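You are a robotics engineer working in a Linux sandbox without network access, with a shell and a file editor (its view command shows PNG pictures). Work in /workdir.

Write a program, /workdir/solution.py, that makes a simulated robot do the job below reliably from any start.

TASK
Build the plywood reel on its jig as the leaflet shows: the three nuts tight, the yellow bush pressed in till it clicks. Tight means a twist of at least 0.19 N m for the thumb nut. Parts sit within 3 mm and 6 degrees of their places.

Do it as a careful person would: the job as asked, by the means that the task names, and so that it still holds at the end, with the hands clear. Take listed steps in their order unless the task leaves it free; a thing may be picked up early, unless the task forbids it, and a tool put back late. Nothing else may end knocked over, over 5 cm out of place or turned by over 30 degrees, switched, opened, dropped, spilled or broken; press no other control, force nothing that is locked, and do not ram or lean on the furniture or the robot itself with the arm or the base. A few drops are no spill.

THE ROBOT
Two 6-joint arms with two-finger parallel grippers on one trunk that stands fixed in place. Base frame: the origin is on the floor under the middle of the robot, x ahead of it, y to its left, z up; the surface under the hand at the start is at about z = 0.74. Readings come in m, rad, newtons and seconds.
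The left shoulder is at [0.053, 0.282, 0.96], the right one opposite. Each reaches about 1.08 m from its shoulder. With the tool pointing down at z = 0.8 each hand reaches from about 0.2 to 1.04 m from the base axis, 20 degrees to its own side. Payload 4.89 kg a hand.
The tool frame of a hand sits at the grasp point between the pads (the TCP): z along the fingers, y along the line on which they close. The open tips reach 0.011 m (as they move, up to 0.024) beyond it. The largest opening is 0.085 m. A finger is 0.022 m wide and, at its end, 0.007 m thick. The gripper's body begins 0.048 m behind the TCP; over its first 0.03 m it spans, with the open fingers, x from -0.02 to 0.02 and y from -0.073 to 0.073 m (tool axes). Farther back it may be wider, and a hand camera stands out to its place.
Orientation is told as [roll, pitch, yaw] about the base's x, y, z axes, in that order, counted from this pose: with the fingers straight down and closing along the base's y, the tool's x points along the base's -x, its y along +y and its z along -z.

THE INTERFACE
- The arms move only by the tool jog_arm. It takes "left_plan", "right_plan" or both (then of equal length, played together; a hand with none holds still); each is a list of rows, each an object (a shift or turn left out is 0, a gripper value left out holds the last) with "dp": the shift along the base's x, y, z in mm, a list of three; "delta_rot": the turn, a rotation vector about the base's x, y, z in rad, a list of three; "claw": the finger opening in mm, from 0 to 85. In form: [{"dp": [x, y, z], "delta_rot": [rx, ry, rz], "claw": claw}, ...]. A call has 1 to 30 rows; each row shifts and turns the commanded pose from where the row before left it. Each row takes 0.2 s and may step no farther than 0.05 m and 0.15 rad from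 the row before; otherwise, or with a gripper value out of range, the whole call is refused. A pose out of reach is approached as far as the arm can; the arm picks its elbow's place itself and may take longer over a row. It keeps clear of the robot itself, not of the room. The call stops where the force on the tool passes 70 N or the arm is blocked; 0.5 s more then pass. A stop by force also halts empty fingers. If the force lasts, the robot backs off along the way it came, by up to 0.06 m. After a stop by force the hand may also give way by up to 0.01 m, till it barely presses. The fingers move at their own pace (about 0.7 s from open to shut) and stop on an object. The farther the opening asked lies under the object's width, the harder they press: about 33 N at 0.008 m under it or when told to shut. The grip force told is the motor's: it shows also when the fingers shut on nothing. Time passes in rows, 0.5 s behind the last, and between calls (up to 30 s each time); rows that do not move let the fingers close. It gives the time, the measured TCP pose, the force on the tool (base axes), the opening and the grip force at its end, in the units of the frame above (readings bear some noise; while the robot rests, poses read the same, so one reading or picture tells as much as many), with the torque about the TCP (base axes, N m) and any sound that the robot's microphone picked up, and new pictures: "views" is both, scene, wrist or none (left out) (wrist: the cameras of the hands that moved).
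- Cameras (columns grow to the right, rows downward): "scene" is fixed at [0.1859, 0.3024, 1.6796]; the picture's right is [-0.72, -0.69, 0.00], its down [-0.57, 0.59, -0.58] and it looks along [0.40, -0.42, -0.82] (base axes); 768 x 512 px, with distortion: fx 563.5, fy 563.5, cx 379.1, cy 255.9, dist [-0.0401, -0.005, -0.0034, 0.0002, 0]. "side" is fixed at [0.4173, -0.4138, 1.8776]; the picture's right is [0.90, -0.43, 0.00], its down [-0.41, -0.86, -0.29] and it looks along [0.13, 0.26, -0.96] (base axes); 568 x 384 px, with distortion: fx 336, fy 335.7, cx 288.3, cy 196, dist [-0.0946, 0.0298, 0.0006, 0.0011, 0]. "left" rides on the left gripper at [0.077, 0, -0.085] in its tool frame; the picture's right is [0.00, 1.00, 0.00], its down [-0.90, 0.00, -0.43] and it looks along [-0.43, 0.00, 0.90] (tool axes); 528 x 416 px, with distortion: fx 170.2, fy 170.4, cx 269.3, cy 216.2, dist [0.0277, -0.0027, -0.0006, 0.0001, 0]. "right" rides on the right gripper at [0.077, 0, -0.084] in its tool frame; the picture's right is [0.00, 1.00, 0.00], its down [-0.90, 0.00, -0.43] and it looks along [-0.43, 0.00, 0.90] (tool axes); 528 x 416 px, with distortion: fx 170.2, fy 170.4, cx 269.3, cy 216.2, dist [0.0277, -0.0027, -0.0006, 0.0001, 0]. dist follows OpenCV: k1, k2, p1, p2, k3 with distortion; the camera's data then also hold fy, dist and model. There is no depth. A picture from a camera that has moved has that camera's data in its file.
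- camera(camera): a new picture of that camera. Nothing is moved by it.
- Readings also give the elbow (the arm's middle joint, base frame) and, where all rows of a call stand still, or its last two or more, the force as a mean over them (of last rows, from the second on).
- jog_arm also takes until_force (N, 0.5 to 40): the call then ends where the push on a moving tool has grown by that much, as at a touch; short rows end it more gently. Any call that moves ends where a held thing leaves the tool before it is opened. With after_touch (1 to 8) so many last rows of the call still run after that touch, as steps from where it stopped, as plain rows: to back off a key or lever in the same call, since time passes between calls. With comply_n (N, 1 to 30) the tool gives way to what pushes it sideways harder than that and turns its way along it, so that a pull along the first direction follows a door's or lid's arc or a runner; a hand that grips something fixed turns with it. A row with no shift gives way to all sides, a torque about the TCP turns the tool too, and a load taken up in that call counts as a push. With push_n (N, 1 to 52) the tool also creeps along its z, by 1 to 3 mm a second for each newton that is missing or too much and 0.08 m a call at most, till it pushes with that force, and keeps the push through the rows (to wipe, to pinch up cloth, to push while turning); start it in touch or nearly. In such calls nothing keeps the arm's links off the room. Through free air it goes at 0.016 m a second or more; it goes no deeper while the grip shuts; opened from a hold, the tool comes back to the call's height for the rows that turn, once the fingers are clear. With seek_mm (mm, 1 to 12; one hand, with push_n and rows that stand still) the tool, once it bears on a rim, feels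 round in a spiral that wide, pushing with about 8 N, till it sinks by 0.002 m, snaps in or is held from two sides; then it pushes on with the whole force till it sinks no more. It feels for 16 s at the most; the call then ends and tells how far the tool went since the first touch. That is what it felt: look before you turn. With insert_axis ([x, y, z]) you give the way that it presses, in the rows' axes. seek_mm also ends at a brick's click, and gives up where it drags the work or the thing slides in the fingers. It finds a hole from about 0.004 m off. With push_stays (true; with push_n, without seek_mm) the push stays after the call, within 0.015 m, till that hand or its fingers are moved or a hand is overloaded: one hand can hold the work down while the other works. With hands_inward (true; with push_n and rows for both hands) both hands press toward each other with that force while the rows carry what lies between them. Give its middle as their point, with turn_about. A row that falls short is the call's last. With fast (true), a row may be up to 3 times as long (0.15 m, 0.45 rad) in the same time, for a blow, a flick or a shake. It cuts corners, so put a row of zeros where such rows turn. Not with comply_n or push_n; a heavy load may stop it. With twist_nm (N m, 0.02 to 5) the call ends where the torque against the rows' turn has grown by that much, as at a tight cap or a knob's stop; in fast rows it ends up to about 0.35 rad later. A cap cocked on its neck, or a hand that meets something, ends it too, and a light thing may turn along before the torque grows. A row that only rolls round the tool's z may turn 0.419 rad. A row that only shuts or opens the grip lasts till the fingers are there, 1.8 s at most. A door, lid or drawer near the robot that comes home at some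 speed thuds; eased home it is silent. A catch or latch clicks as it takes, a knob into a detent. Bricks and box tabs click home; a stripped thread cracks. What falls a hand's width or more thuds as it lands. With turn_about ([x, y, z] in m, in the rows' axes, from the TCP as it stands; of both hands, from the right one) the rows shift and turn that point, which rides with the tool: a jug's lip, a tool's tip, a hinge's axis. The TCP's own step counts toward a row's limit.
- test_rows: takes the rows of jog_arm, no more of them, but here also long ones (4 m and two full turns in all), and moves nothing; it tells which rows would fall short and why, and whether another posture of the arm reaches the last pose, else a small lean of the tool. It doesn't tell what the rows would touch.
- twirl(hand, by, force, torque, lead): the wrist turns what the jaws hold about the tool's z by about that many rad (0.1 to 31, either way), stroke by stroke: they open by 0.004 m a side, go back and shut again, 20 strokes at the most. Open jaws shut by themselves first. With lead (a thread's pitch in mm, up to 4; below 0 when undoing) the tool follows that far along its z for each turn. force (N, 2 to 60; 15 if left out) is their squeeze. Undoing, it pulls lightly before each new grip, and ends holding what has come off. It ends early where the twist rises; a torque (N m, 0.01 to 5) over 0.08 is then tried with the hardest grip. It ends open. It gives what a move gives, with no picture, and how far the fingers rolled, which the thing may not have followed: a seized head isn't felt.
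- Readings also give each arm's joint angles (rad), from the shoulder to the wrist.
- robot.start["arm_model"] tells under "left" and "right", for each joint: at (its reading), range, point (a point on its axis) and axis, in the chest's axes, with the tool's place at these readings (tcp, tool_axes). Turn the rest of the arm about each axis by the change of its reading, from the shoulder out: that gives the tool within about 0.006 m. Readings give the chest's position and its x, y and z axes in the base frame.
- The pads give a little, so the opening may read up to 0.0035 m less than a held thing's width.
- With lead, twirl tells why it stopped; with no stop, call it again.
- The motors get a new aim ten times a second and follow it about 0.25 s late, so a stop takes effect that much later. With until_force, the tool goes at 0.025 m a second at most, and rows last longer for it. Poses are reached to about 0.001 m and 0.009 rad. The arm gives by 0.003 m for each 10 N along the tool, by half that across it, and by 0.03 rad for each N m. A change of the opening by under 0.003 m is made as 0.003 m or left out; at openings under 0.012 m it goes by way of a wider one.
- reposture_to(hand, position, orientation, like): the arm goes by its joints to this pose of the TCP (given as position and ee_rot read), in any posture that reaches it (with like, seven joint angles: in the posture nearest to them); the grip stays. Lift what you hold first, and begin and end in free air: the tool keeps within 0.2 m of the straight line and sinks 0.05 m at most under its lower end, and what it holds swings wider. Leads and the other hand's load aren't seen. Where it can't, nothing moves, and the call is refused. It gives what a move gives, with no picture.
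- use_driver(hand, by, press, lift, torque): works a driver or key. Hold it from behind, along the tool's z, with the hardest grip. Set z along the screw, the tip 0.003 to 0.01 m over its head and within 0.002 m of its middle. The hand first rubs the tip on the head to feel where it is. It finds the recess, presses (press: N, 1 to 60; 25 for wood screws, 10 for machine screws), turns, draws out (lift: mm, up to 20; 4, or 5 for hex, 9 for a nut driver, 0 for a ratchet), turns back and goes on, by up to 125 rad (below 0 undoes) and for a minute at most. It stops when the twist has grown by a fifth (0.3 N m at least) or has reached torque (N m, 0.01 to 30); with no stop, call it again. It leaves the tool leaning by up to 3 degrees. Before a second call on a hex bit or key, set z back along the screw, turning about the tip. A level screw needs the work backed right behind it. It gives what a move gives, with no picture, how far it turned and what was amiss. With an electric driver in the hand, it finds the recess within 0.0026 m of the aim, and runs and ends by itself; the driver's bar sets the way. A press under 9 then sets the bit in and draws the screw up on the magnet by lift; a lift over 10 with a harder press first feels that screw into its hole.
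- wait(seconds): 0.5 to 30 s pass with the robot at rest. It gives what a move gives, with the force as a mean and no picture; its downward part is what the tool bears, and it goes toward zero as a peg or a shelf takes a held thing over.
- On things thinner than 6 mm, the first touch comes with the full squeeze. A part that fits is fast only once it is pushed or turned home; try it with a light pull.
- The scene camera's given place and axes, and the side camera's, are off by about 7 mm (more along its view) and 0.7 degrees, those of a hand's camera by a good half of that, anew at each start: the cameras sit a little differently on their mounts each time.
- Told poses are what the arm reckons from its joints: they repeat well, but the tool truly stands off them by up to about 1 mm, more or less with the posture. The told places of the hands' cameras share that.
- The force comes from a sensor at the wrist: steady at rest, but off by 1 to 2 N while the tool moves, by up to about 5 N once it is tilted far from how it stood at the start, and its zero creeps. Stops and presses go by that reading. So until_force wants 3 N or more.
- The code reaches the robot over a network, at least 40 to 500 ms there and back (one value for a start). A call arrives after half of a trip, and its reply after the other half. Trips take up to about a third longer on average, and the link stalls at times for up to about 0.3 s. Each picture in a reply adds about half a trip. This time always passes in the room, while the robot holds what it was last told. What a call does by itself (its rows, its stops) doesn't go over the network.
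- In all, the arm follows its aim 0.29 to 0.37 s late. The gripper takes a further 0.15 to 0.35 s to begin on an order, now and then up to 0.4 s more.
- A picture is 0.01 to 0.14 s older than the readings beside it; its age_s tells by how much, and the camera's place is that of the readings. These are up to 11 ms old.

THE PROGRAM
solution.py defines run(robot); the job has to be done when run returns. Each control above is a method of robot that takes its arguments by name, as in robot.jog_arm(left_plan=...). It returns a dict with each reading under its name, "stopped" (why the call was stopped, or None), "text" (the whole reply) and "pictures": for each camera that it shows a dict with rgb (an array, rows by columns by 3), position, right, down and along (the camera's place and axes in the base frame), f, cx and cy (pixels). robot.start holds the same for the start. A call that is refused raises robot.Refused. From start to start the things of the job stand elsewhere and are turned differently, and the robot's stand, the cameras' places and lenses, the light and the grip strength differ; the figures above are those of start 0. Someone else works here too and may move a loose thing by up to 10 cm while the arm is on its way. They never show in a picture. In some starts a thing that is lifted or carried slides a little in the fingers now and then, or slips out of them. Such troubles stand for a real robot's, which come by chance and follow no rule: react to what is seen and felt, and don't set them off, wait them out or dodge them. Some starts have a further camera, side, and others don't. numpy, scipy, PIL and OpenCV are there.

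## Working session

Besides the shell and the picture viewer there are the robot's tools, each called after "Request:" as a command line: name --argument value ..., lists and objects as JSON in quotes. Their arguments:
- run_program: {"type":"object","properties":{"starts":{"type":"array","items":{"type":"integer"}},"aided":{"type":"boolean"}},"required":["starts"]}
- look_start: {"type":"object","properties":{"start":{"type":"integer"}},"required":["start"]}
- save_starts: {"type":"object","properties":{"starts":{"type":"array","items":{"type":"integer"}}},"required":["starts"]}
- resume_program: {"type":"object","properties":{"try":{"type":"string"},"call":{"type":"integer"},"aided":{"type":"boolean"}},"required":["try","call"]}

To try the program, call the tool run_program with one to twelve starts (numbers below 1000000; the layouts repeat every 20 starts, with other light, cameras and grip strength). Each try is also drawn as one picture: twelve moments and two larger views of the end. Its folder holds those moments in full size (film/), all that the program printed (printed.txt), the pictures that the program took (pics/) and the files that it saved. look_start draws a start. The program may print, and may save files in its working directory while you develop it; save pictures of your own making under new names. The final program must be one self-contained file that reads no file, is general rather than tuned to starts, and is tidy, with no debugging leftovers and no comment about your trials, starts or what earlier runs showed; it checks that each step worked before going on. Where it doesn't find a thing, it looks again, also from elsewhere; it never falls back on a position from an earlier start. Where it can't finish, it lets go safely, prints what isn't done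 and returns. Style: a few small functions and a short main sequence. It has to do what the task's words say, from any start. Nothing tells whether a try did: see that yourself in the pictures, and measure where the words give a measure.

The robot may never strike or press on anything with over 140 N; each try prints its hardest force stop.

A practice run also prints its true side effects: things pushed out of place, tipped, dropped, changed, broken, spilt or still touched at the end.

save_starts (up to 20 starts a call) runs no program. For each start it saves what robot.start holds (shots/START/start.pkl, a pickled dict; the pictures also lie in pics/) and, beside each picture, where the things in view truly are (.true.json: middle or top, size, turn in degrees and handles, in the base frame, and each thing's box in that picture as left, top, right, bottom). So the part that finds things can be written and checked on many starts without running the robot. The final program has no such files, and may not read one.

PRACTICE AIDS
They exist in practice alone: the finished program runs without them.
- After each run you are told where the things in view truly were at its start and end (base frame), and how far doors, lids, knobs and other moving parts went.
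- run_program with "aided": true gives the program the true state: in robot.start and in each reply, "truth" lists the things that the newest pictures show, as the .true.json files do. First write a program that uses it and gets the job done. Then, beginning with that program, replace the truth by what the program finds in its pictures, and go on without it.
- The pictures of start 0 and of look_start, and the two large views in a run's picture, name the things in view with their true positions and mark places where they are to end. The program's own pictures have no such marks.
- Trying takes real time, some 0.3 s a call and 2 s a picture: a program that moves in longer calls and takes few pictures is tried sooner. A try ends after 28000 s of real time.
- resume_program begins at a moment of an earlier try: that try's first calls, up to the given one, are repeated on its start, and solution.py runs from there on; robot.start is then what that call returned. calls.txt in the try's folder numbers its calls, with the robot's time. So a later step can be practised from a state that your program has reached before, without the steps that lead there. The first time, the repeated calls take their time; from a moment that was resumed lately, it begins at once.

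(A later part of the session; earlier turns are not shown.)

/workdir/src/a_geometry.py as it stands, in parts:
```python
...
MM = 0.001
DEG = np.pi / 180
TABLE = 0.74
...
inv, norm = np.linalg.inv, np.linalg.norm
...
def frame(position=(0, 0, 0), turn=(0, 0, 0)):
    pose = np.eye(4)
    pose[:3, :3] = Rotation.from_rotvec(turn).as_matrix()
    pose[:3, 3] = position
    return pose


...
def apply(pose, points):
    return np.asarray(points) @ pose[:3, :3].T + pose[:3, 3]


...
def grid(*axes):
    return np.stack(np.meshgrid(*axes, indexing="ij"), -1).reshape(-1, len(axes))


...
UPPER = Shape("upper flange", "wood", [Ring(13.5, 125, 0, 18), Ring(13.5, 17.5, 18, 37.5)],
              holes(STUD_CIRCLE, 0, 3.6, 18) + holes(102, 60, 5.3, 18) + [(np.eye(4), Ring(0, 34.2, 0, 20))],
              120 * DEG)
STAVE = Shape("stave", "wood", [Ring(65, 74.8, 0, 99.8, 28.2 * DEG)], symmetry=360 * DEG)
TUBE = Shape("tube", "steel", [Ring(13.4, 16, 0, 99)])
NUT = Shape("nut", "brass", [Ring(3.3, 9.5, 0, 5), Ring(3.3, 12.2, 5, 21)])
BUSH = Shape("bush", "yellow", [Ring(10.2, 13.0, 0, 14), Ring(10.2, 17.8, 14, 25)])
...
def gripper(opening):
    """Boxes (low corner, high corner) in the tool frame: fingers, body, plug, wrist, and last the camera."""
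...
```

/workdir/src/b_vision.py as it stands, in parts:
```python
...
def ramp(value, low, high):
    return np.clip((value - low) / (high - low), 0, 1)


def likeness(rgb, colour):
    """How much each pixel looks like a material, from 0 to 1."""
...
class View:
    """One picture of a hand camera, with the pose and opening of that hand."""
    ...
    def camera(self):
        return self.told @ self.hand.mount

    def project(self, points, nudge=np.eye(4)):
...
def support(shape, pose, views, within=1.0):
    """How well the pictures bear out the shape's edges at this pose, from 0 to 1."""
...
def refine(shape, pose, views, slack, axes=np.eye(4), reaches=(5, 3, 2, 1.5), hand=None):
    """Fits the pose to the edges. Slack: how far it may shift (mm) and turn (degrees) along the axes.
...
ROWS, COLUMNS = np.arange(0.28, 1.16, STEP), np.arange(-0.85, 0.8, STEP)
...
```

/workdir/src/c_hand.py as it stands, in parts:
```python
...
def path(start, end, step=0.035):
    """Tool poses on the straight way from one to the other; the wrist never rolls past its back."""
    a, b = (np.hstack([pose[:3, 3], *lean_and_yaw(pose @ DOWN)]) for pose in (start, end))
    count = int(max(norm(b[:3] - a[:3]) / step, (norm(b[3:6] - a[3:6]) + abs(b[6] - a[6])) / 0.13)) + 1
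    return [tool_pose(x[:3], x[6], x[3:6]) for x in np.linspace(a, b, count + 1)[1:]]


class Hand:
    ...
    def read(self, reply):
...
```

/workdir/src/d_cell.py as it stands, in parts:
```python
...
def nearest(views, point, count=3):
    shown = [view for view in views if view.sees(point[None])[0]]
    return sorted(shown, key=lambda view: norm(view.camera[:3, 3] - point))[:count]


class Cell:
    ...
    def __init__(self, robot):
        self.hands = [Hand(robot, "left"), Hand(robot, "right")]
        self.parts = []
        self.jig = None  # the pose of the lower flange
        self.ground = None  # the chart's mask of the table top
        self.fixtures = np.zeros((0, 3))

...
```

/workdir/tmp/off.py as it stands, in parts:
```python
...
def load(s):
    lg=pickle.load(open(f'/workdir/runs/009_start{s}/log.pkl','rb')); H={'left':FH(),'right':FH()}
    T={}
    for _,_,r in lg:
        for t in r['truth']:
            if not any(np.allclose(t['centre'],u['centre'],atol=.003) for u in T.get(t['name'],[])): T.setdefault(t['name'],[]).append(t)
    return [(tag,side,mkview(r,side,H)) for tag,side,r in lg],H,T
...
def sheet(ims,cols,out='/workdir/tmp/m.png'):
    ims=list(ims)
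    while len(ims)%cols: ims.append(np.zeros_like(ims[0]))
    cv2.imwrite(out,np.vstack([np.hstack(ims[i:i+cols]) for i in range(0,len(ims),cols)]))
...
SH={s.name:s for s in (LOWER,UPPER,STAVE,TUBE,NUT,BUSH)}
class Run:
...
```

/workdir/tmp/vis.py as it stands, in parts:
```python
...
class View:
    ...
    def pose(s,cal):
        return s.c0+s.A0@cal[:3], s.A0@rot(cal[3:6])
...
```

View /workdir/start0/pics/000_scene.png

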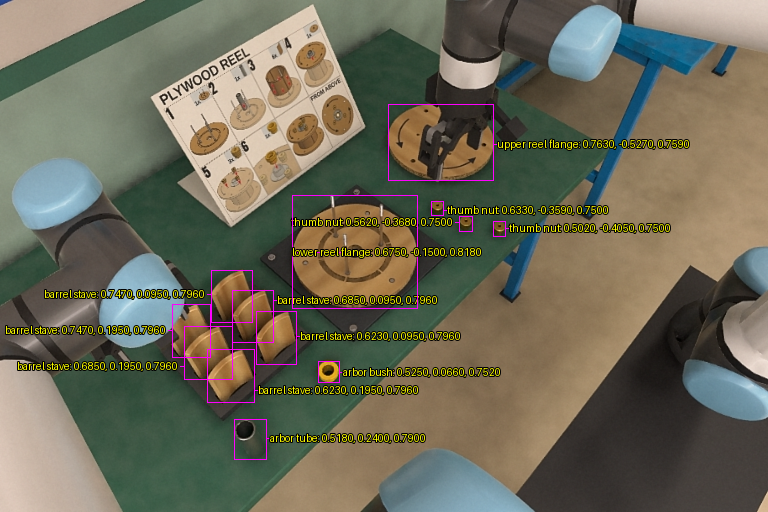

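```bash
cd /workdir && cat > tmp/ds.py <<'EOF'
exec(open('/workdir/tmp/off.py').read())
import os
DS=[]
for s in (81,82,83,87,88,95):
    p=f'/workdir/runs/015_start{s}/records.pkl'
    if os.path.exists(p):
        for k,r in enumerate(pickle.load(open(p,'rb'))): DS.append((s,k,r))
if __name__=='__main__' and 'list' in sys.argv:
    for s,k,r in DS:
        R=Run(f'015_start{s}')
        T={}
        for n in range(r['first'],r['last']):
            for t in R.calls[n][2].get('truth',[]): T[(t['name'],tuple(np.round(t['centre'],3)))]=t
        known=[apply(p,SH[n].middle) for n,p,_ in r['known']]
        print(s,k,r['name'],r['first'],r['last'],r['place'])
        for (n,c),t in T.items():
            if any(w in n for w in ('stave','nut','bush','tube','upper')) and not any(norm(np.array(c)-q)<.008 for q in known):
                print('     ',n,c,{k:v for k,v in t.items() if k not in('name','centre','box','boxes','size')})
EOF
python3 tmp/ds.py list | cut -c1-220
```

```text
81 0 stave 81 116 [0.6  0.12 0.91]
      barrel stave (np.float64(0.657), np.float64(0.028), np.float64(0.771)) {'yaw': -166.0, 'tilt': 90, 'foot_top_z': [0.758, 0.784]}
81 1 stave 130 165 [0.54 0.09 0.91]
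      barrel stave (np.float64(0.56), np.float64(0.024), np.float64(0.811)) {'yaw': -89.0, 'tilt': 21, 'foot_top_z': [0.76, 0.863]}
      barrel stave (np.float64(0.657), np.float64(0.028), np.float64(0.771)) {'yaw': -166.0, 'tilt': 90, 'foot_top_z': [0.758, 0.784]}
82 0 stave 85 120 [0.7  0.22 0.91]
      barrel stave (np.float64(0.776), np.float64(0.221), np.float64(0.756)) {'yaw': 90.0, 'tilt': 90, 'foot_top_z': [0.732, 0.78]}
      barrel stave (np.float64(0.763), np.float64(0.297), np.float64(0.795)) {'yaw': -1.0, 'tilt': 22, 'foot_top_z': [0.744, 0.846]}
82 1 stave 203 238 [0.68 0.24 0.91]
      barrel stave (np.float64(0.776), np.float64(0.221), np.float64(0.756)) {'yaw': 90.0, 'tilt': 90, 'foot_top_z': [0.732, 0.78]}
      barrel stave (np.float64(0.598), np.float64(0.18), np.float64(0.763)) {'yaw': -69.0, 'tilt': 107, 'foot_top_z': [0.738, 0.787]}
      barrel stave (np.float64(0.763), np.float64(0.297), np.float64(0.795)) {'yaw': -1.0, 'tilt': 22, 'foot_top_z': [0.744, 0.846]}
82 2 nut 270 307 [ 0.68 -0.04  0.86]
      barrel stave (np.float64(0.776), np.float64(0.221), np.float64(0.756)) {'yaw': 90.0, 'tilt': 90, 'foot_top_z': [0.732, 0.78]}
      barrel stave (np.float64(0.597), np.float64(0.18), np.float64(0.763)) {'yaw': -62.0, 'tilt': 107, 'foot_top_z': [0.737, 0.788]}
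      barrel stave (np.float64(0.763), np.float64(0.297), np.float64(0.795)) {'yaw': -1.0, 'tilt': 22, 'foot_top_z': [0.744, 0.846]}
      thumb nut (np.float64(0.696), np.float64(-0.007), np.float64(0.878)) {'yaw': 18.0, 'tilt': 0, 'foot_top_z': [0.868, 0.889]}
82 3 nut 321 356 [0.58 0.01 0.86]
      barrel stave (np.float64(0.776), np.float64(0.221), np.float64(0.756)) {'yaw': 90.0, 'tilt': 90, 'foot_top_z': [0.732, 0.78]}
      barrel stave (np.float64(0.597), np.float64(0.18), np.float64(0.763)) {'yaw': -62.0, 'tilt': 107, 'foot_top_z': [0.737, 0.788]}
      barrel stave (np.float64(0.763), np.float64(0.297), np.float64(0.795)) {'yaw': -1.0, 'tilt': 22, 'foot_top_z': [0.744, 0.846]}
      thumb nut (np.float64(0.597), np.float64(0.031), np.float64(0.878)) {'yaw': -113.0, 'tilt': 0, 'foot_top_z': [0.868, 0.889]}
      thumb nut (np.float64(0.696), np.float64(-0.007), np.float64(0.878)) {'yaw': 18.0, 'tilt': 0, 'foot_top_z': [0.868, 0.889]}
82 4 nut 368 405 [ 0.6  -0.15  0.86]
      barrel stave (np.float64(0.776), np.float64(0.221), np.float64(0.756)) {'yaw': 90.0, 'tilt': 90, 'foot_top_z': [0.732, 0.78]}
      barrel stave (np.float64(0.597), np.float64(0.18), np.float64(0.763)) {'yaw': -62.0, 'tilt': 107, 'foot_top_z': [0.737, 0.788]}
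      barrel stave (np.float64(0.763), np.float64(0.297), np.float64(0.795)) {'yaw': -1.0, 'tilt': 22, 'foot_top_z': [0.744, 0.846]}
      thumb nut (np.float64(0.597), np.float64(0.031), np.float64(0.878)) {'yaw': -113.0, 'tilt': 0, 'foot_top_z': [0.868, 0.889]}
      thumb nut (np.float64(1.001), np.float64(-0.503), np.float64(0.753)) {'yaw': -50.0, 'tilt': 90, 'foot_top_z': [0.736, 0.769]}
      thumb nut (np.float64(0.696), np.float64(-0.007), np.float64(0.878)) {'yaw': 18.0, 'tilt': 0, 'foot_top_z': [0.868, 0.889]}
82 5 bush 418 453 [0.78 0.35 0.87]
      barrel stave (np.float64(0.776), np.float64(0.221), np.float64(0.756)) {'yaw': 90.0, 'tilt': 90, 'foot_top_z': [0.732, 0.78]}
      barrel stave (np.float64(0.597), np.float64(0.18), np.float64(0.763)) {'yaw': -62.0, 'tilt': 107, 'foot_top_z': [0.737, 0.788]}
      barrel stave (np.float64(0.763), np.float64(0.297), np.float64(0.795)) {'yaw': -1.0, 'tilt': 22, 'foot_top_z': [0.744, 0.846]}
      thumb nut (np.float64(0.597), np.float64(0.031), np.float64(0.878)) {'yaw': -113.0, 'tilt': 0, 'foot_top_z': [0.868, 0.889]}
      thumb nut (np.float64(1.001), np.float64(-0.503), np.float64(0.753)) {'yaw': -50.0, 'tilt': 90, 'foot_top_z': [0.736, 0.769]}
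      thumb nut (np.float64(0.696), np.float64(-0.007), np.float64(0.878)) {'yaw': 18.0, 'tilt': 0, 'foot_top_z': [0.868, 0.889]}
      arbor bush (np.float64(0.841), np.float64(0.408), np.float64(0.752)) {'yaw': -138.0, 'tilt': 180, 'foot_top_z': [0.74, 0.765]}
83 0 tube 62 97 [0.54 0.15 0.91]
      arbor tube (np.float64(0.623), np.float64(-0.007), np.float64(0.807)) {'yaw': -173.0, 'tilt': 9, 'foot_top_z': [0.755, 0.86]}
83 1 stave 111 146 [0.65 0.17 0.91]
      barrel stave (np.float64(0.766), np.float64(0.032), np.float64(0.763)) {'yaw': 178.0, 'tilt': 73, 'foot_top_z': [0.735, 0.79]}
      arbor tube (np.float64(0.623), np.float64(-0.007), np.float64(0.807)) {'yaw': -173.0, 'tilt': 9, 'foot_top_z': [0.755, 0.86]}
83 2 stave 216 251 [0.6  0.22 0.91]
      barrel stave (np.float64(0.447), np.float64(0.152), np.float64(0.749)) {'yaw': 167.0, 'tilt': 90, 'foot_top_z': [0.74, 0.758]}
      barrel stave (np.float64(0.768), np.float64(0.029), np.float64(0.763)) {'yaw': -179.0, 'tilt': 73, 'foot_top_z': [0.735, 0.79]}
      arbor tube (np.float64(0.623), np.float64(-0.007), np.float64(0.807)) {'yaw': -173.0, 'tilt': 9, 'foot_top_z': [0.755, 0.86]}
83 3 upper flange 287 324 [ 0.64 -0.18  0.87]
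      barrel stave (np.float64(0.447), np.float64(0.152), np.float64(0.749)) {'yaw': 167.0, 'tilt': 90, 'foot_top_z': [0.74, 0.758]}
      barrel stave (np.float64(0.768), np.float64(0.029), np.float64(0.763)) {'yaw': 180.0, 'tilt': 73, 'foot_top_z': [0.735, 0.79]}
      arbor tube (np.float64(0.623), np.float64(-0.007), np.float64(0.807)) {'yaw': -173.0, 'tilt': 9, 'foot_top_z': [0.755, 0.86]}
      upper reel flange (np.float64(0.637), np.float64(-0.157), np.float64(0.816)) {'yaw': -88.0, 'tilt': 31, 'foot_top_z': [0.735, 0.896]}
83 4 bush 350 385 [0.7  0.12 0.87]
      barrel stave (np.float64(0.447), np.float64(0.152), np.float64(0.749)) {'yaw': 167.0, 'tilt': 90, 'foot_top_z': [0.74, 0.758]}
      barrel stave (np.float64(0.768), np.float64(0.029), np.float64(0.763)) {'yaw': 180.0, 'tilt': 73, 'foot_top_z': [0.735, 0.79]}
      barrel stave (np.float64(0.557), np.float64(0.042), np.float64(0.806)) {'yaw': 150.0, 'tilt': 17, 'foot_top_z': [0.754, 0.858]}
      arbor tube (np.float64(0.623), np.float64(-0.007), np.float64(0.807)) {'yaw': -173.0, 'tilt': 9, 'foot_top_z': [0.755, 0.86]}
      upper reel flange (np.float64(0.638), np.float64(-0.158), np.float64(0.815)) {'yaw': -88.0, 'tilt': 31, 'foot_top_z': [0.735, 0.896]}
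      arbor bush (np.float64(0.644), np.float64(0.026), np.float64(0.774)) {'yaw': -124.0, 'tilt': 0, 'foot_top_z': [0.762, 0.787]}
87 0 tube 64 101 [ 0.61 -0.03  0.91]
      arbor tube (np.float64(0.691), np.float64(-0.191), np.float64(0.778)) {'yaw': -163.0, 'tilt': 90, 'foot_top_z': [0.755, 0.801]}
87 1 stave 113 150 [ 0.71 -0.05  0.91]
      barrel stave (np.float64(0.78), np.float64(-0.253), np.float64(0.771)) {'yaw': 60.0, 'tilt': 98, 'foot_top_z': [0.746, 0.796]}
      arbor tube (np.float64(0.691), np.float64(-0.191), np.float64(0.778)) {'yaw': -163.0, 'tilt': 90, 'foot_top_z': [0.755, 0.8]}
87 2 stave 162 199 [ 0.65 -0.05  0.91]
      barrel stave (np.float64(0.669), np.float64(-0.14), np.float64(0.799)) {'yaw': -65.0, 'tilt': 54, 'foot_top_z': [0.76, 0.838]}
      barrel stave (np.float64(0.78), np.float64(-0.253), np.float64(0.771)) {'yaw': 60.0, 'tilt': 98, 'foot_top_z': [0.746, 0.796]}
      arbor tube (np.float64(0.691), np.float64(-0.191), np.float64(0.778)) {'yaw': -163.0, 'tilt': 90, 'foot_top_z': [0.755, 0.8]}
87 3 stave 211 248 [0.74 0.   0.91]
      barrel stave (np.float64(0.669), np.float64(-0.14), np.float64(0.799)) {'yaw': -65.0, 'tilt': 54, 'foot_top_z': [0.76, 0.838]}
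      barrel stave (np.float64(0.78), np.float64(-0.253), np.float64(0.771)) {'yaw': 60.0, 'tilt': 98, 'foot_top_z': [0.746, 0.796]}
      barrel stave (np.float64(0.784), np.float64(-0.13), np.float64(0.771)) {'yaw': -76.0, 'tilt': 90, 'foot_top_z': [0.758, 0.784]}
      arbor tube (np.float64(0.691), np.float64(-0.191), np.float64(0.778)) {'yaw': -163.0, 'tilt': 90, 'foot_top_z': [0.755, 0.8]}
87 4 stave 259 296 [0.68 0.16 0.91]
      barrel stave (np.float64(0.669), np.float64(-0.14), np.float64(0.799)) {'yaw': -65.0, 'tilt': 54, 'foot_top_z': [0.76, 0.838]}
      barrel stave (np.float64(0.818), np.float64(0.286), np.float64(0.749)) {'yaw': 54.0, 'tilt': 90, 'foot_top_z': [0.736, 0.762]}
      barrel stave (np.float64(0.78), np.float64(-0.253), np.float64(0.771)) {'yaw': 60.0, 'tilt': 98, 'foot_top_z': [0.746, 0.796]}
      barrel stave (np.float64(0.784), np.float64(-0.13), np.float64(0.771)) {'yaw': -76.0, 'tilt': 90, 'foot_top_z': [0.758, 0.784]}
      arbor tube (np.float64(0.691), np.float64(-0.191), np.float64(0.778)) {'yaw': -163.0, 'tilt': 90, 'foot_top_z': [0.755, 0.8]}
87 5 stave 310 345 [0.64 0.11 0.91]
      barrel stave (np.float64(0.744), np.float64(0.051), np.float64(0.767)) {'yaw': 4.0, 'tilt': 90, 'foot_top_z': [0.754, 0.78]}
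      barrel stave (np.float64(0.669), np.float64(-0.14), np.float64(0.799)) {'yaw': -65.0, 'tilt': 54, 'foot_top_z': [0.76, 0.838]}
      barrel stave (np.float64(0.818), np.float64(0.286), np.float64(0.749)) {'yaw': 54.0, 'tilt': 90, 'foot_top_z': [0.736, 0.762]}
      barrel stave (np.float64(0.78), np.float64(-0.253), np.float64(0.771)) {'yaw': 60.0, 'tilt': 98, 'foot_top_z': [0.746, 0.796]}
      barrel stave (np.float64(0.784), np.float64(-0.13), np.float64(0.771)) {'yaw': -76.0, 'tilt': 90, 'foot_top_z': [0.758, 0.784]}
      arbor tube (np.float64(0.691), np.float64(-0.191), np.float64(0.778)) {'yaw': -163.0, 'tilt': 90, 'foot_top_z': [0.755, 0.8]}
87 6 upper flange 381 418 [ 0.74 -0.36  0.87]
      barrel stave (np.float64(0.744), np.float64(0.051), np.float64(0.767)) {'yaw': 4.0, 'tilt': 90, 'foot_top_z': [0.754, 0.78]}
      barrel stave (np.float64(0.669), np.float64(-0.14), np.float64(0.799)) {'yaw': -63.0, 'tilt': 53, 'foot_top_z': [0.76, 0.837]}
      barrel stave (np.float64(0.818), np.float64(0.286), np.float64(0.749)) {'yaw': 54.0, 'tilt': 90, 'foot_top_z': [0.736, 0.762]}
      barrel stave (np.float64(0.777), np.float64(-0.218), np.float64(0.771)) {'yaw': 165.0, 'tilt': 99, 'foot_top_z': [0.745, 0.797]}
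      barrel stave (np.float64(0.784), np.float64(-0.128), np.float64(0.771)) {'yaw': -78.0, 'tilt': 90, 'foot_top_z': [0.758, 0.784]}
      arbor tube (np.float64(0.691), np.float64(-0.191), np.float64(0.778)) {'yaw': -163.0, 'tilt': 90, 'foot_top_z': [0.755, 0.8]}
      upper reel flange (np.float64(0.707), np.float64(-0.268), np.float64(0.829)) {'yaw': 168.0, 'tilt': 39, 'foot_top_z': [0.706, 0.951]}
      thumb nut (np.float64(0.666), np.float64(-0.357), np.float64(0.753)) {'yaw': -126.0, 'tilt': 90, 'foot_top_z': [0.735, 0.77]}
87 7 nut 435 472 [ 0.61 -0.36  0.86]
87 8 nut 483 520 [ 0.57 -0.44  0.86]
87 9 bush 534 571 [0.86 0.11 0.87]
88 0 stave 87 122 [0.76 0.05 0.91]
      barrel stave (np.float64(0.769), np.float64(-0.03), np.float64(0.812)) {'yaw': -37.0, 'tilt': 0, 'foot_top_z': [0.762, 0.862]}
88 1 stave 136 171 [0.69 0.07 0.91]
      barrel stave (np.float64(0.745), np.float64(0.019), np.float64(0.771)) {'yaw': -136.0, 'tilt': 90, 'foot_top_z': [0.758, 0.784]}
      barrel stave (np.float64(0.774), np.float64(-0.035), np.float64(0.812)) {'yaw': -46.0, 'tilt': 0, 'foot_top_z': [0.762, 0.862]}
95 0 tube 61 96 [0.78 0.03 0.91]
      arbor tube (np.float64(0.782), np.float64(0.02), np.float64(0.812)) {'yaw': -48.0, 'tilt': 0, 'foot_top_z': [0.762, 0.861]}
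95 1 stave 108 145 [0.76 0.1  0.91]
      barrel stave (np.float64(0.809), np.float64(0.207), np.float64(0.782)) {'yaw': 2.0, 'tilt': 90, 'foot_top_z': [0.755, 0.81]}
      barrel stave (np.float64(0.768), np.float64(0.194), np.float64(0.795)) {'yaw': 0.0, 'tilt': 24, 'foot_top_z': [0.746, 0.845]}
      barrel stave (np.float64(0.863), np.float64(0.197), np.float64(0.795)) {'yaw': -1.0, 'tilt': 22, 'foot_top_z': [0.744, 0.846]}
      arbor tube (np.float64(0.782), np.float64(0.02), np.float64(0.812)) {'yaw': -48.0, 'tilt': 0, 'foot_top_z': [0.762, 0.861]}
95 2 stave 190 225 [0.74 0.19 0.91]
      barrel stave (np.float64(0.682), np.float64(0.065), np.float64(0.765)) {'yaw': 121.0, 'tilt': 75, 'foot_top_z': [0.74, 0.789]}
      barrel stave (np.float64(0.809), np.float64(0.207), np.float64(0.782)) {'yaw': 2.0, 'tilt': 90, 'foot_top_z': [0.755, 0.81]}
      barrel stave (np.float64(0.768), np.float64(0.194), np.float64(0.795)) {'yaw': 0.0, 'tilt': 24, 'foot_top_z': [0.746, 0.845]}
      barrel stave (np.float64(0.863), np.float64(0.197), np.float64(0.795)) {'yaw': -1.0, 'tilt': 22, 'foot_top_z': [0.744, 0.846]}
      arbor tube (np.float64(0.783), np.float64(0.02), np.float64(0.812)) {'yaw': -49.0, 'tilt': 0, 'foot_top_z': [0.762, 0.861]}
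95 3 stave 239 274 [0.78 0.14 0.91]
      barrel stave (np.float64(0.672), np.float64(0.072), np.float64(0.761)) {'yaw': 128.0, 'tilt': 76, 'foot_top_z': [0.739, 0.783]}
      barrel stave (np.float64(0.809), np.float64(0.207), np.float64(0.782)) {'yaw': 2.0, 'tilt': 90, 'foot_top_z': [0.755, 0.81]}
      barrel stave (np.float64(0.768), np.float64(0.194), np.float64(0.795)) {'yaw': 0.0, 'tilt': 24, 'foot_top_z': [0.746, 0.845]}
      barrel stave (np.float64(0.688), np.float64(0.049), np.float64(0.786)) {'yaw': 1.0, 'tilt': 104, 'foot_top_z': [0.759, 0.812]}
      barrel stave (np.float64(0.863), np.float64(0.197), np.float64(0.795)) {'yaw': -1.0, 'tilt': 22, 'foot_top_z': [0.744, 0.846]}
      arbor tube (np.float64(0.783), np.float64(0.02), np.float64(0.812)) {'yaw': -49.0, 'tilt': 0, 'foot_top_z': [0.762, 0.861]}
```

```bash
cd /workdir && cat > tmp/v1.py <<'EOF'
exec(open('/workdir/tmp/ds.py').read())
ims=[]
for s,k in ((81,0),(82,1),(83,1),(95,1)):
    r=[r for a,b,r in DS if (a,b)==(s,k)][0]; R=Run(f'015_start{s}')
    ns=[n for n in R.pics if r['first']<n<=r['last']]
    ims+=[R.img(n,None,528) for n in (ns[0],ns[2],ns[4])]
sheet(ims,3)
print(cv2.__version__, hasattr(cv2,'createLineSegmentDetector'))
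EOF
python3 tmp/v1.py
```

```text
4.12.0 True
```

View /workdir/tmp/m.png

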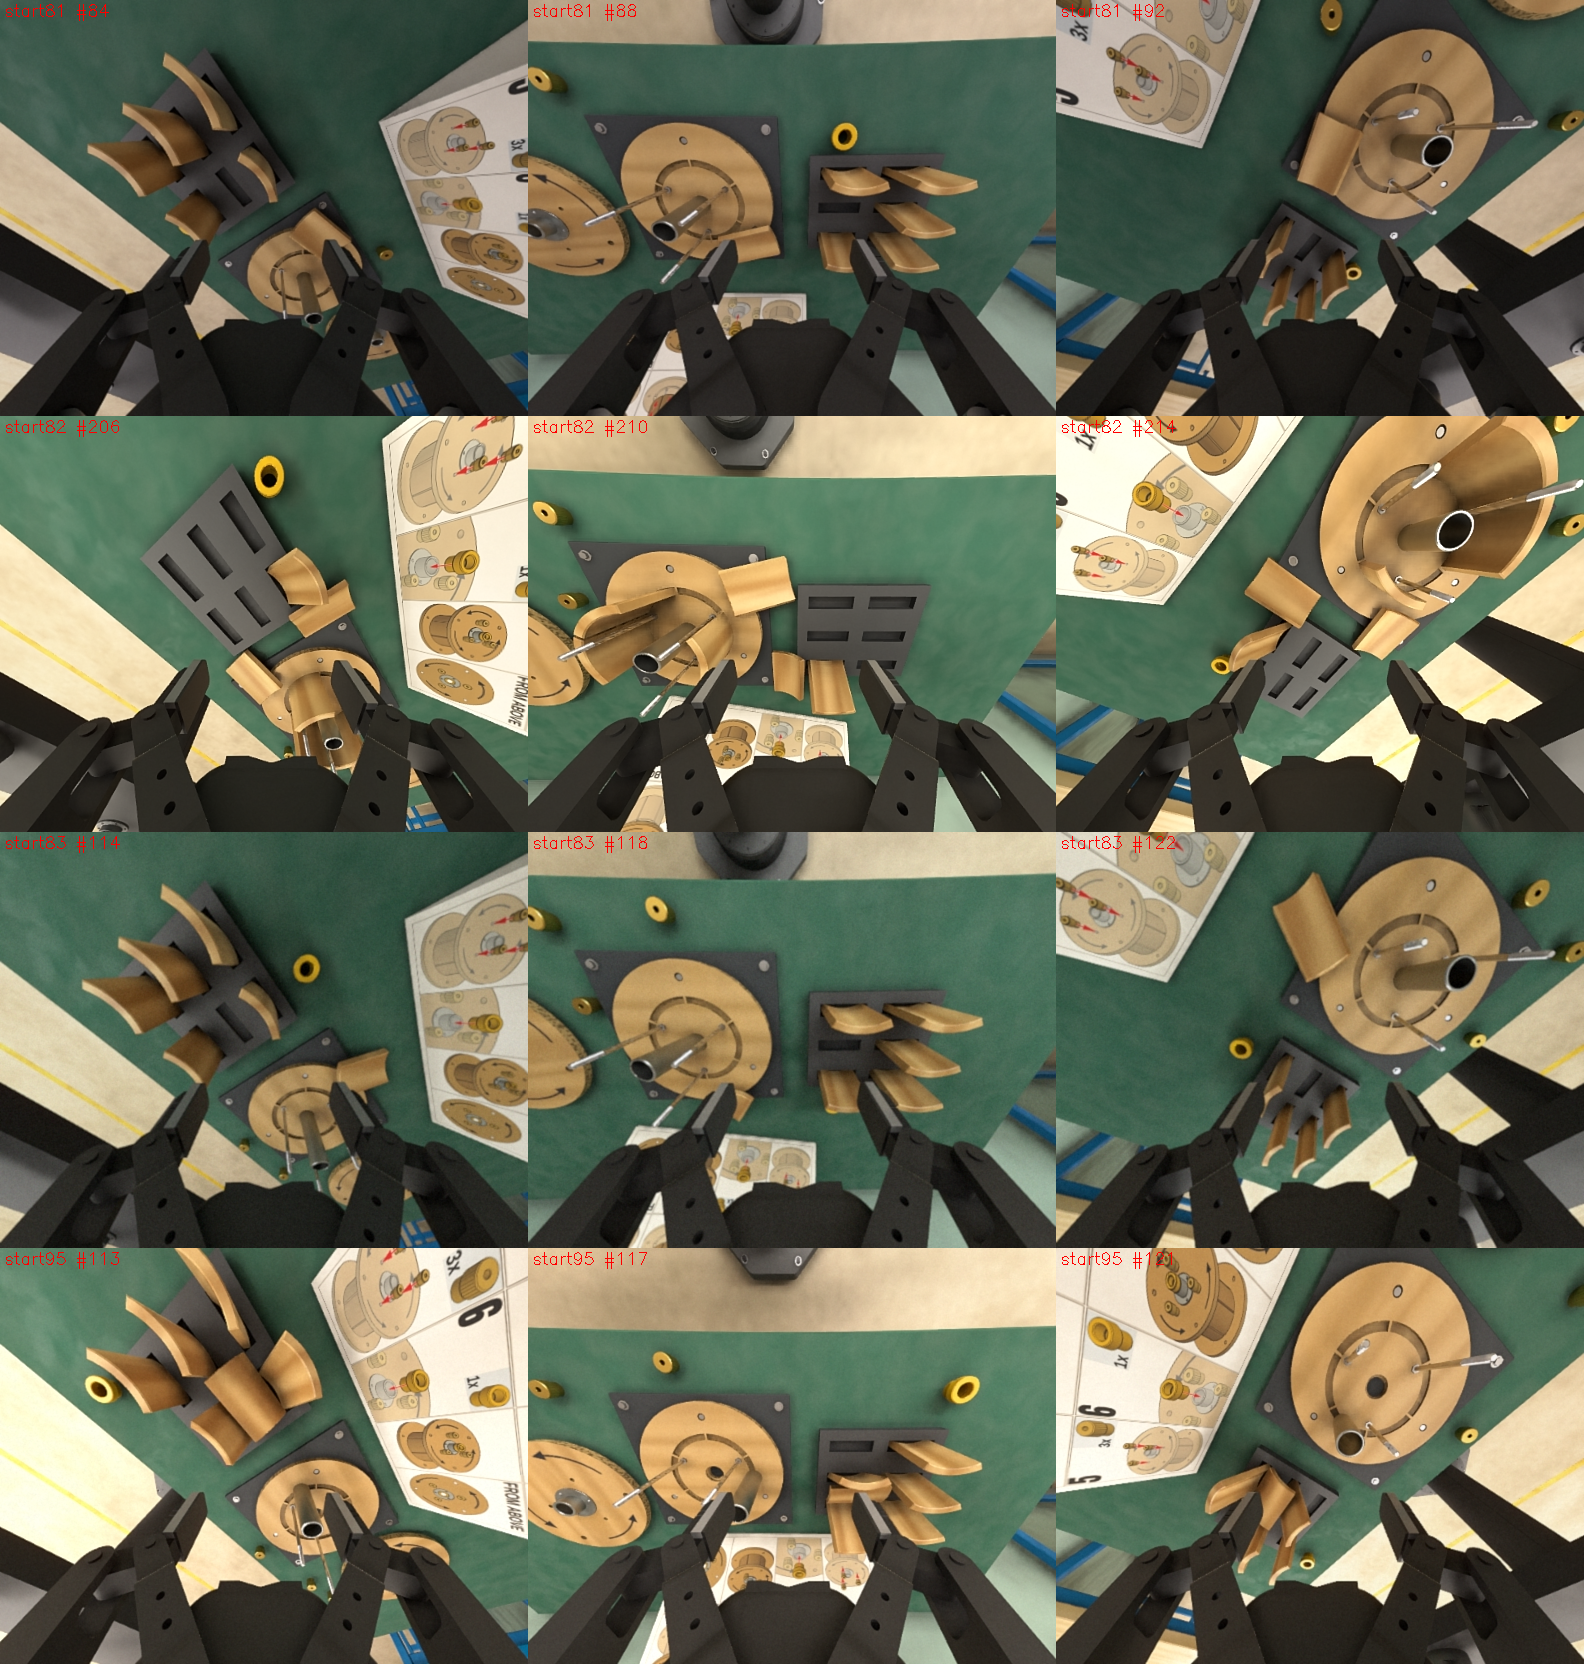

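```bash
cd /workdir
cat > tmp/hunt.py <<'EOF'
def hidden_by(view, points):
    """A picture of how far the camera sees before it meets the points or the gripper."""
    depth = np.full(np.add(view.level.shape, 2), 9, np.float32)
    np.minimum.at(depth, view.cells(points), norm(points - view.camera[:3, 3], axis=1))
    depth = cv2.erode(depth, np.ones((5, 5)))
    for box in view.fingers:
        corners = view.project(apply(view.tool, grid(*box.T))) + 1.5
        cv2.fillConvexPoly(depth, cv2.convexHull(corners.astype(np.int32)), 0)
    return np.pad(depth[1:-1, 1:-1], 1)

def cells(self, points, pixels=None):
    pixels = (self.project(points) if pixels is None else pixels) + 1.5
    return tuple(np.clip(pixels[..., 1 - k], 0, self.level.shape[k] + 1).astype(np.int32) for k in (0, 1))
View.cells = cells

def clues(view, colour, width):
    """For six directions, how much each pixel speaks for an edge of a thing of this colour."""
    tinted = cv2.dilate(ramp(likeness(view.picture["rgb"], colour), 0.05, 0.3), np.ones((5, 5)))
    slopes = [np.array([view.slope[0] * np.cos(a) + view.slope[1] * np.sin(a)])[0] for a in np.arange(6) * 30 * DEG]
    strength = norm(slopes, axis=-1).astype(np.float32) / view.level / 1.3
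    edges = ramp(strength, 0.03, 0.15) * ramp(strength / (strength.max(0) + 1e-6), 0.8, 0.95) * tinted
    blur = lambda image, sigma: cv2.GaussianBlur(image.astype(np.float32), (0, 0), sigma)
    plain = 0.15 * (1 - blur(tinted, width)) + 0.03
    return np.pad([(blur(e, width) - blur(e, 3 * width)) * (1 + width / 1.5) - plain for e in edges], ((0, 0), (1, 1), (1, 1)))

def hunt(shape, views, known, ground, count=6, N=20000, dbg=None):
    rng = np.random.default_rng(0)
    depths = [hidden_by(view, known) for view in views]
    spots = grid(ROWS[::2], COLUMNS[::2], np.arange(0.01, 0.16, 0.01) + TABLE)[np.repeat(ground[::2, ::2].ravel() > 0, 15)]
    votes = np.zeros((2, len(spots)))
    for view, depth in zip(views, depths):
        cell = view.cells(spots)
        distance = norm(spots - view.camera[:3, 3], axis=1)
        tint = np.pad(cv2.dilate(ramp(likeness(view.picture["rgb"], shape.colour), 0.05, 0.3), np.ones((3, 3))), 1)[cell]
        votes += (distance < depth[cell]) * np.array([tint, 1 - tint]) * (0.35 / distance) ** 2
    chance = (votes[0] / (votes.sum(0) + 0.5)) ** 12
    middles = rng.choice(spots, N, p=chance / chance.sum()) + rng.normal(0, 0.003, (N, 3))
    turns = Rotation.random(N, random_state=rng).as_matrix()
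    if dbg: dbg('seed', turns, middles, None)
    size = norm(shape.box[1] - shape.middle)

    def score(turns, middles, maps, some):
        point, face, wall, along = (np.einsum("nij,sj->nsi", turns, v[some], optimize=True) for v in (shape.point - shape.middle, shape.face, shape.wall, shape.along))
        point += middles[:, None]
        total = -np.clip((TABLE - point[..., 2].min(1)) / 0.005 - 1, 0, None) * 3
        for view, depth, clue in zip(views, depths, maps):
            ray = view.camera[:3, 3] - point
            distance = norm(ray, axis=-1)
            a, b = ((n * ray).sum(-1) / distance for n in (face, wall))
            pixels = view.project(point)
            cell = view.cells(None, pixels)
            shown = np.where(shape.smooth[some], abs(a + b) < 0.5, (a > 0) | (b > 0) & ~shape.hollow[some]) & (distance < depth[cell])
            du, dv = np.moveaxis(view.project(point + 0.001 * along) - pixels, -1, 0)
            way = np.round(np.arctan2(du, -dv) / (30 * DEG)).astype(int) % 6
            total += (shown * clue[(way, *cell)] * (0.3 / distance)).sum(1)
        return total

    for width, keep, rounds in (4, N // 10, 1), (4, N // 40, 8), (2.5, N // 120, 14), (1.2, 40, 30):
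        maps = [clues(view, shape.colour, width) for view in views]
        some = rng.permutation(len(shape.point))[:int(160 / width) + 20]
        merit = score(turns, middles, maps, some)
        for _ in range(rounds - 1):
            stride = width * 1.5 * MM * rng.uniform(0.2, 1.5, (len(middles), 1))
            turned = Rotation.from_rotvec(rng.normal(size=middles.shape) * stride / size * 1.5).as_matrix() @ turns
            shifted = middles + rng.normal(size=middles.shape) * stride
            tried = score(turned, shifted, maps, some)
            better = tried > merit
            turns[better], middles[better], merit[better] = turned[better], shifted[better], tried[better]
        best = np.argsort(-merit)[:keep]
        turns, middles, merit = turns[best], middles[best], merit[best]
        if dbg: dbg(width, turns, middles, merit)
    return [(m, frame(p, Rotation.from_matrix(t).as_rotvec()) @ frame(-shape.middle)) for m, t, p in zip(merit, turns, middles)]
EOF
cat > tmp/ev.py <<'EOF'
exec(open('/workdir/tmp/ds.py').read())
NAMES={'barrel stave':STAVE,'arbor tube':TUBE,'thumb nut':NUT,'arbor bush':BUSH,'upper reel flange':UPPER}
def case(s,k):
    r=[r for a,b,r in DS if (a,b)==(s,k)][0]; R=Run(f'015_start{s}')
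    T=[]
    for n in range(r['last']-1,r['first']-1,-1):
        for t in R.calls[n][2].get('truth',[]):
            if t['name'] in NAMES and not any(u['name']==t['name'] and norm(np.subtract(u['centre'],t['centre']))<.006 for u in T): T.append(t)
    known=[];
    for n,p,seat in r['known']:
        m=apply(p,SH[n].middle); hit=[t for t in T if NAMES[t['name']] is SH[n] and norm(t['centre']-m)<.008]
        if hit or seat: known.append((SH[n],p))
        for t in hit: T.remove(t)
    return R,R.views(r['first']+1,r['last']),known,T,r
def cloud_of(R,known):
    fx=R.state['fixtures']; fx=fx[fx[:,2]>.765]
    return np.vstack([fx]+[apply(p,s.cloud) for s,p in known])
def err(shape,pose,t):
    tilt=np.degrees(np.arccos(np.clip(pose[2,2],-1,1)))
    d=abs(tilt-t['tilt'])
    if shape in (STAVE,TUBE): d=min(d,abs(180-tilt-t['tilt']))
    return norm(apply(pose,shape.middle)-t['centre'])*1000,d
EOF
cat > tmp/e1.py <<'EOF'
exec(open('/workdir/tmp/ev.py').read()); exec(open('/workdir/tmp/hunt.py').read())
for s,k in ((81,0),(83,1),(82,0)):
    R,views,known,T,r=case(s,k); shape=SH[r['name']]; T=[t for t in T if NAMES[t['name']] is shape]
    def dbg(tag,turns,middles,merit):
        out=[]
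        for t in T:
            d=norm(middles-t['centre'],axis=1); i=np.flatnonzero(d<.012)
            out.append((len(i), i[:1], merit[i[:1]] if merit is not None else ''))
        print('  ',tag,len(middles),out,merit[:1] if merit is not None else '',middles[0],'%.1f'%(time.time()-t0))
    t0=time.time(); print(s,k,[(t['centre'],t['tilt']) for t in T])
    f=hunt(shape,views,cloud_of(R,known),R.state['ground'],dbg=dbg)
    for m,p in f[:3]: print('    ',m,[np.round(err(shape,p,t)) for t in T])
EOF
python3 tmp/e1.py
```

```text
81 0 [([0.657, 0.028, 0.771], 90)]
   seed 20000 [(34, array([927]), '')]  [ 0.62 -0.31  0.89] 1.0
   4 2000 [(9, array([0]), array([130.02]))] [130.02] [0.65 0.03 0.77] 9.1
   4 500 [(14, array([0]), array([182.79]))] [182.79] [0.66 0.03 0.76] 14.5
   2.5 166 [(27, array([0]), array([248.84]))] [248.84] [0.66 0.03 0.77] 18.2
   1.2 40 [(27, array([0]), array([288.7]))] [288.7] [0.66 0.03 0.77] 22.3
     288.7045075563103 [array([3., 1.])]
     258.6142951561041 [array([4., 3.])]
     245.40265850174512 [array([4., 1.])]
83 1 [([0.766, 0.032, 0.763], 73)]
   seed 20000 [(24, array([670]), '')]  [0.66 0.05 0.87] 0.8
   4 2000 [(8, array([0]), array([109.98]))] [109.98] [0.76 0.03 0.77] 9.1
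   4 500 [(10, array([16]), array([101.55]))] [135.38] [0.77 0.04 0.77] 13.8
   2.5 166 [(8, array([0]), array([164.89]))] [164.89] [0.76 0.03 0.77] 16.9
   1.2 40 [(9, array([0]), array([228.8]))] [228.8] [0.77 0.03 0.76] 21.0
     228.79871981281593 [array([3., 1.])]
     158.88332566852685 [array([4., 4.])]
     137.13945670510518 [array([11.,  7.])]
82 0 [([0.776, 0.221, 0.756], 90), ([0.763, 0.297, 0.795], 22)]
   seed 20000 [(17, array([710]), ''), (33, array([16]), '')]  [ 0.73 -0.35  0.79] 0.9
   4 2000 [(7, array([10]), array([78.73])), (17, array([8]), array([79.83]))] [97.86] [0.79 0.24 0.76] 8.8
   4 500 [(10, array([1]), array([151.84])), (18, array([0]), array([152.61]))] [152.61] [0.77 0.29 0.79] 13.9
   2.5 166 [(14, array([0]), array([202.8])), (11, array([2]), array([158.39]))] [202.8] [0.78 0.22 0.76] 17.0
   1.2 40 [(11, array([0]), array([309.])), (8, array([1]), array([232.41]))] [309.] [0.78 0.22 0.76] 20.6
     309.0028191854891 [array([1., 1.]), array([87., 67.])]
     232.41004594389946 [array([87., 65.]), array([2., 3.])]
     220.096553085897 [array([1., 0.]), array([86., 68.])]
```

```bash
cd /workdir && cat > tmp/e2.py <<'EOF'
exec(open('/workdir/tmp/ev.py').read()); exec(open('/workdir/tmp/hunt.py').read())
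part=int(sys.argv[1]); only=sys.argv[2:]
for i,(s,k,r) in enumerate(DS):
    if i%2!=part or (only and r['name'].split()[0] not in only): continue
    R,views,known,T,r=case(s,k); shape=SH[r['name']]; T=[t for t in T if NAMES[t['name']] is shape]
    t0=time.time()
    f=hunt(shape,views,cloud_of(R,known),R.state['ground'])
    out=[];seen=[]
    for m,p in f:
        c=apply(p,shape.middle)
        if any(norm(c-q)<.02 for q in seen): continue
        seen.append(c)
        close=nearest(views,c,6)
        if not close: continue
        q=refine(shape,p,close,(5,5,5,8,8,8),reaches=(3,2,1.5))
        e=min([err(shape,q,t) for t in T],default=(999,0))
        out.append('%.0f/%.2f:%s'%(m,support(shape,q,close),'OK%.0f,%.0f'%e if e[0]<6 and e[1]<8 else 'x%.0f,%.0f'%e))
        if len(seen)>=len(T)+2: break
    print(s,k,shape.name,[t['tilt'] for t in T],'|',' '.join(out),'| %.0fs'%(time.time()-t0),flush=True)
EOF
export OMP_NUM_THREADS=1 OPENBLAS_NUM_THREADS=1; python3 tmp/e2.py 0 > tmp/o0 2>&1 & OMP_NUM_THREADS=1 OPENBLAS_NUM_THREADS=1 python3 tmp/e2.py 1 > tmp/o1 2>&1; wait; sort tmp/o0 tmp/o1
```

```text
81 0 stave [90] | 289/0.63:OK1,0 143/0.28:x46,4 128/0.33:x50,7 | 25s
81 1 stave [21, 90] | 235/0.62:OK4,0 120/0.35:x93,75 111/0.29:x65,14 104/0.24:x138,27 | 24s
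82 0 stave [90, 22] | 309/0.80:OK1,1 232/0.83:OK1,0 132/0.28:x123,24 129/0.29:x91,40 | 20s
82 1 stave [90, 107, 22] | 259/0.75:OK1,0 212/0.75:OK1,0 205/0.80:OK1,1 131/0.39:x26,0 128/0.29:x163,27 | 27s
82 2 nut [0] | 201/0.53:x4,174 | 23s
82 3 nut [0, 0] | 204/0.54:x4,177 | 24s
82 4 nut [0, 90, 0] | 143/0.82:OK0,2 133/0.79:OK0,3 105/0.63:x4,35 | 20s
82 5 bush [180] | 263/0.85:OK1,1 | 20s
83 0 tube [9] | 64/0.21:x164,38 56/0.28:x155,62 53/0.36:x163,53 | 24s
83 1 stave [73] | 229/0.78:OK2,1 98/0.33:x154,14 94/0.35:x111,13 | 27s
83 2 stave [90, 73] | 221/0.79:OK1,2 155/0.92:OK1,0 124/0.37:x31,16 101/0.49:x17,8 | 22s
83 3 upper flange [31] | 11/0.22:x112,102 9/0.23:x113,108 5/0.18:x75,148 | 25s
83 4 bush [0] | 166/0.76:OK1,1 | 18s
87 0 tube [90] | 66/0.60:x7,8 60/0.31:x175,23 54/0.30:x121,21 | 23s
87 1 stave [98] | 146/0.79:OK1,0 141/0.32:x107,0 129/0.47:x29,7 | 21s
87 2 stave [54, 98] | 127/0.30:x118,25 124/0.30:x88,6 122/0.48:x47,5 120/0.26:x106,11 | 19s
87 3 stave [54, 98, 90] | 133/0.35:x21,23 128/0.41:x48,16 125/0.59:OK5,1 124/0.36:x43,25 102/0.41:x44,13 | 18s
87 4 stave [54, 90, 98, 90] | 226/0.69:OK4,1 132/0.49:x41,1 127/0.35:x20,5 103/0.50:x15,3 101/0.64:OK1,1 92/0.40:x24,12 | 17s
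87 5 stave [90, 54, 90, 98, 90] | 304/0.69:OK1,0 181/0.53:x33,0 176/0.83:OK1,0 172/0.44:x29,0 140/0.44:x25,3 131/0.35:x27,14 125/0.34:x25,14 | 18s
87 6 upper flange [39] | 39/0.22:x139,133 15/0.18:x131,110 14/0.22:x140,91 | 21s
87 7 nut [] | 320/0.78:x999,0 | 16s
87 8 nut [] | 321/0.78:x999,0 | 18s
87 9 bush [] | 293/0.78:x999,0 | 17s
88 0 stave [0] | 121/0.33:x87,49 121/0.42:x36,44 120/0.36:x61,44 | 25s
88 1 stave [90, 0] | 161/0.74:OK1,0 105/0.28:x64,82 105/0.23:x160,61 101/0.31:x116,83 | 25s
95 0 tube [0] | 82/0.30:x137,39 81/0.35:x174,69 81/0.23:x159,34 | 26s
95 1 stave [90, 24, 22] | 194/0.67:OK1,1 187/0.83:OK1,0 128/0.54:x14,1 106/0.30:x199,16 106/0.32:x253,55 | 26s
95 2 stave [75, 90, 24, 22] | 182/0.76:OK0,0 129/0.90:OK1,1 129/0.61:OK2,2 124/0.38:x19,0 120/0.55:x8,1 114/0.45:x27,9 | 22s
95 3 stave [76, 90, 24, 104, 22] | 188/0.79:OK0,0 173/0.82:OK1,0 142/0.27:x222,13 124/0.53:x24,66 116/0.60:OK2,0 112/0.38:x26,9 112/0.56:OK4,1 | 19s
```

```bash
cd /workdir && cat > tmp/v2.py <<'EOF'
exec(open('/workdir/tmp/ev.py').read()); exec(open('/workdir/tmp/hunt.py').read())
ims=[]
for s,k in ((83,0),(87,0),(95,0),(83,3),(87,7)):
    R,views,known,T,r=case(s,k); shape=SH[r['name']]
    print(s,k,[(t['name'],t['centre'],t['tilt']) for t in T])
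    T=[t for t in T if NAMES[t['name']] is shape]
    c=np.array(T[0]['centre']) if T else r['place']
    for v in nearest(views,c,2):
        p=v.project(c[None])[0]; S=130 if shape is TUBE else 260
        cut=lambda im: cv2.resize(cv2.getRectSubPix(im,(S,S),tuple(map(float,p))),(300,300),interpolation=cv2.INTER_CUBIC)
        ims+=[cut(v.picture['rgb'][...,::-1].copy()), cv2.cvtColor(cut((ramp(likeness(v.picture['rgb'],shape.colour),.05,.3)*255).astype(np.uint8)),cv2.COLOR_GRAY2BGR)]
sheet(ims,4)
EOF
python3 tmp/v2.py; tail -n 12 runs/015_start87/log.txt | cut -c1-200
```

```text
83 0 [('arbor tube', [0.623, -0.007, 0.807], 9)]
87 0 [('arbor tube', [0.691, -0.191, 0.778], 90)]
95 0 [('arbor tube', [0.782, 0.02, 0.812], 0)]
83 3 [('barrel stave', [0.447, 0.152, 0.749], 90), ('barrel stave', [0.768, 0.029, 0.763], 73), ('arbor tube', [0.623, -0.007, 0.807], 9), ('upper reel flange', [0.637, -0.157, 0.816], 31)]
87 7 []
#426 t810 confirm nut <0.2 -0.1 0.2|-0.0 -0.0 0.0> 0.82
#429 t814 confirm nut <-0.2 0.0 0.6|-0.0 -0.0 0.0> 0.70
#430 t816 gripped nut right 24.40 <-0.8 -0.1 0.5|-0.1 0.4 0.4>
#435 t822 DROP nut 2 1 10 thud
#475 t892 confirm nut <0.4 0.1 0.5|-0.0 -0.0 0.0> 0.85
#478 t895 confirm nut <-0.2 -0.1 0.6|-0.0 -0.0 0.0> 0.69
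#479 t897 gripped nut right 24.40 <-0.3 -0.2 0.1|-0.3 0.3 -0.3>
#483 t904 DROP nut 3 0 10 thud
#525 t982 confirm bush <0.5 0.7 0.1|0.0 -0.1 -0.0> 0.86
#528 t985 confirm bush <0.4 -0.3 -0.3|-0.0 -0.1 -0.0> 0.83
#529 t987 gripped bush left 35.90 <0.4 0.2 -1.0|0.0 0.1 -0.2>
#534 t994 DROP bush 1 12 thud
```

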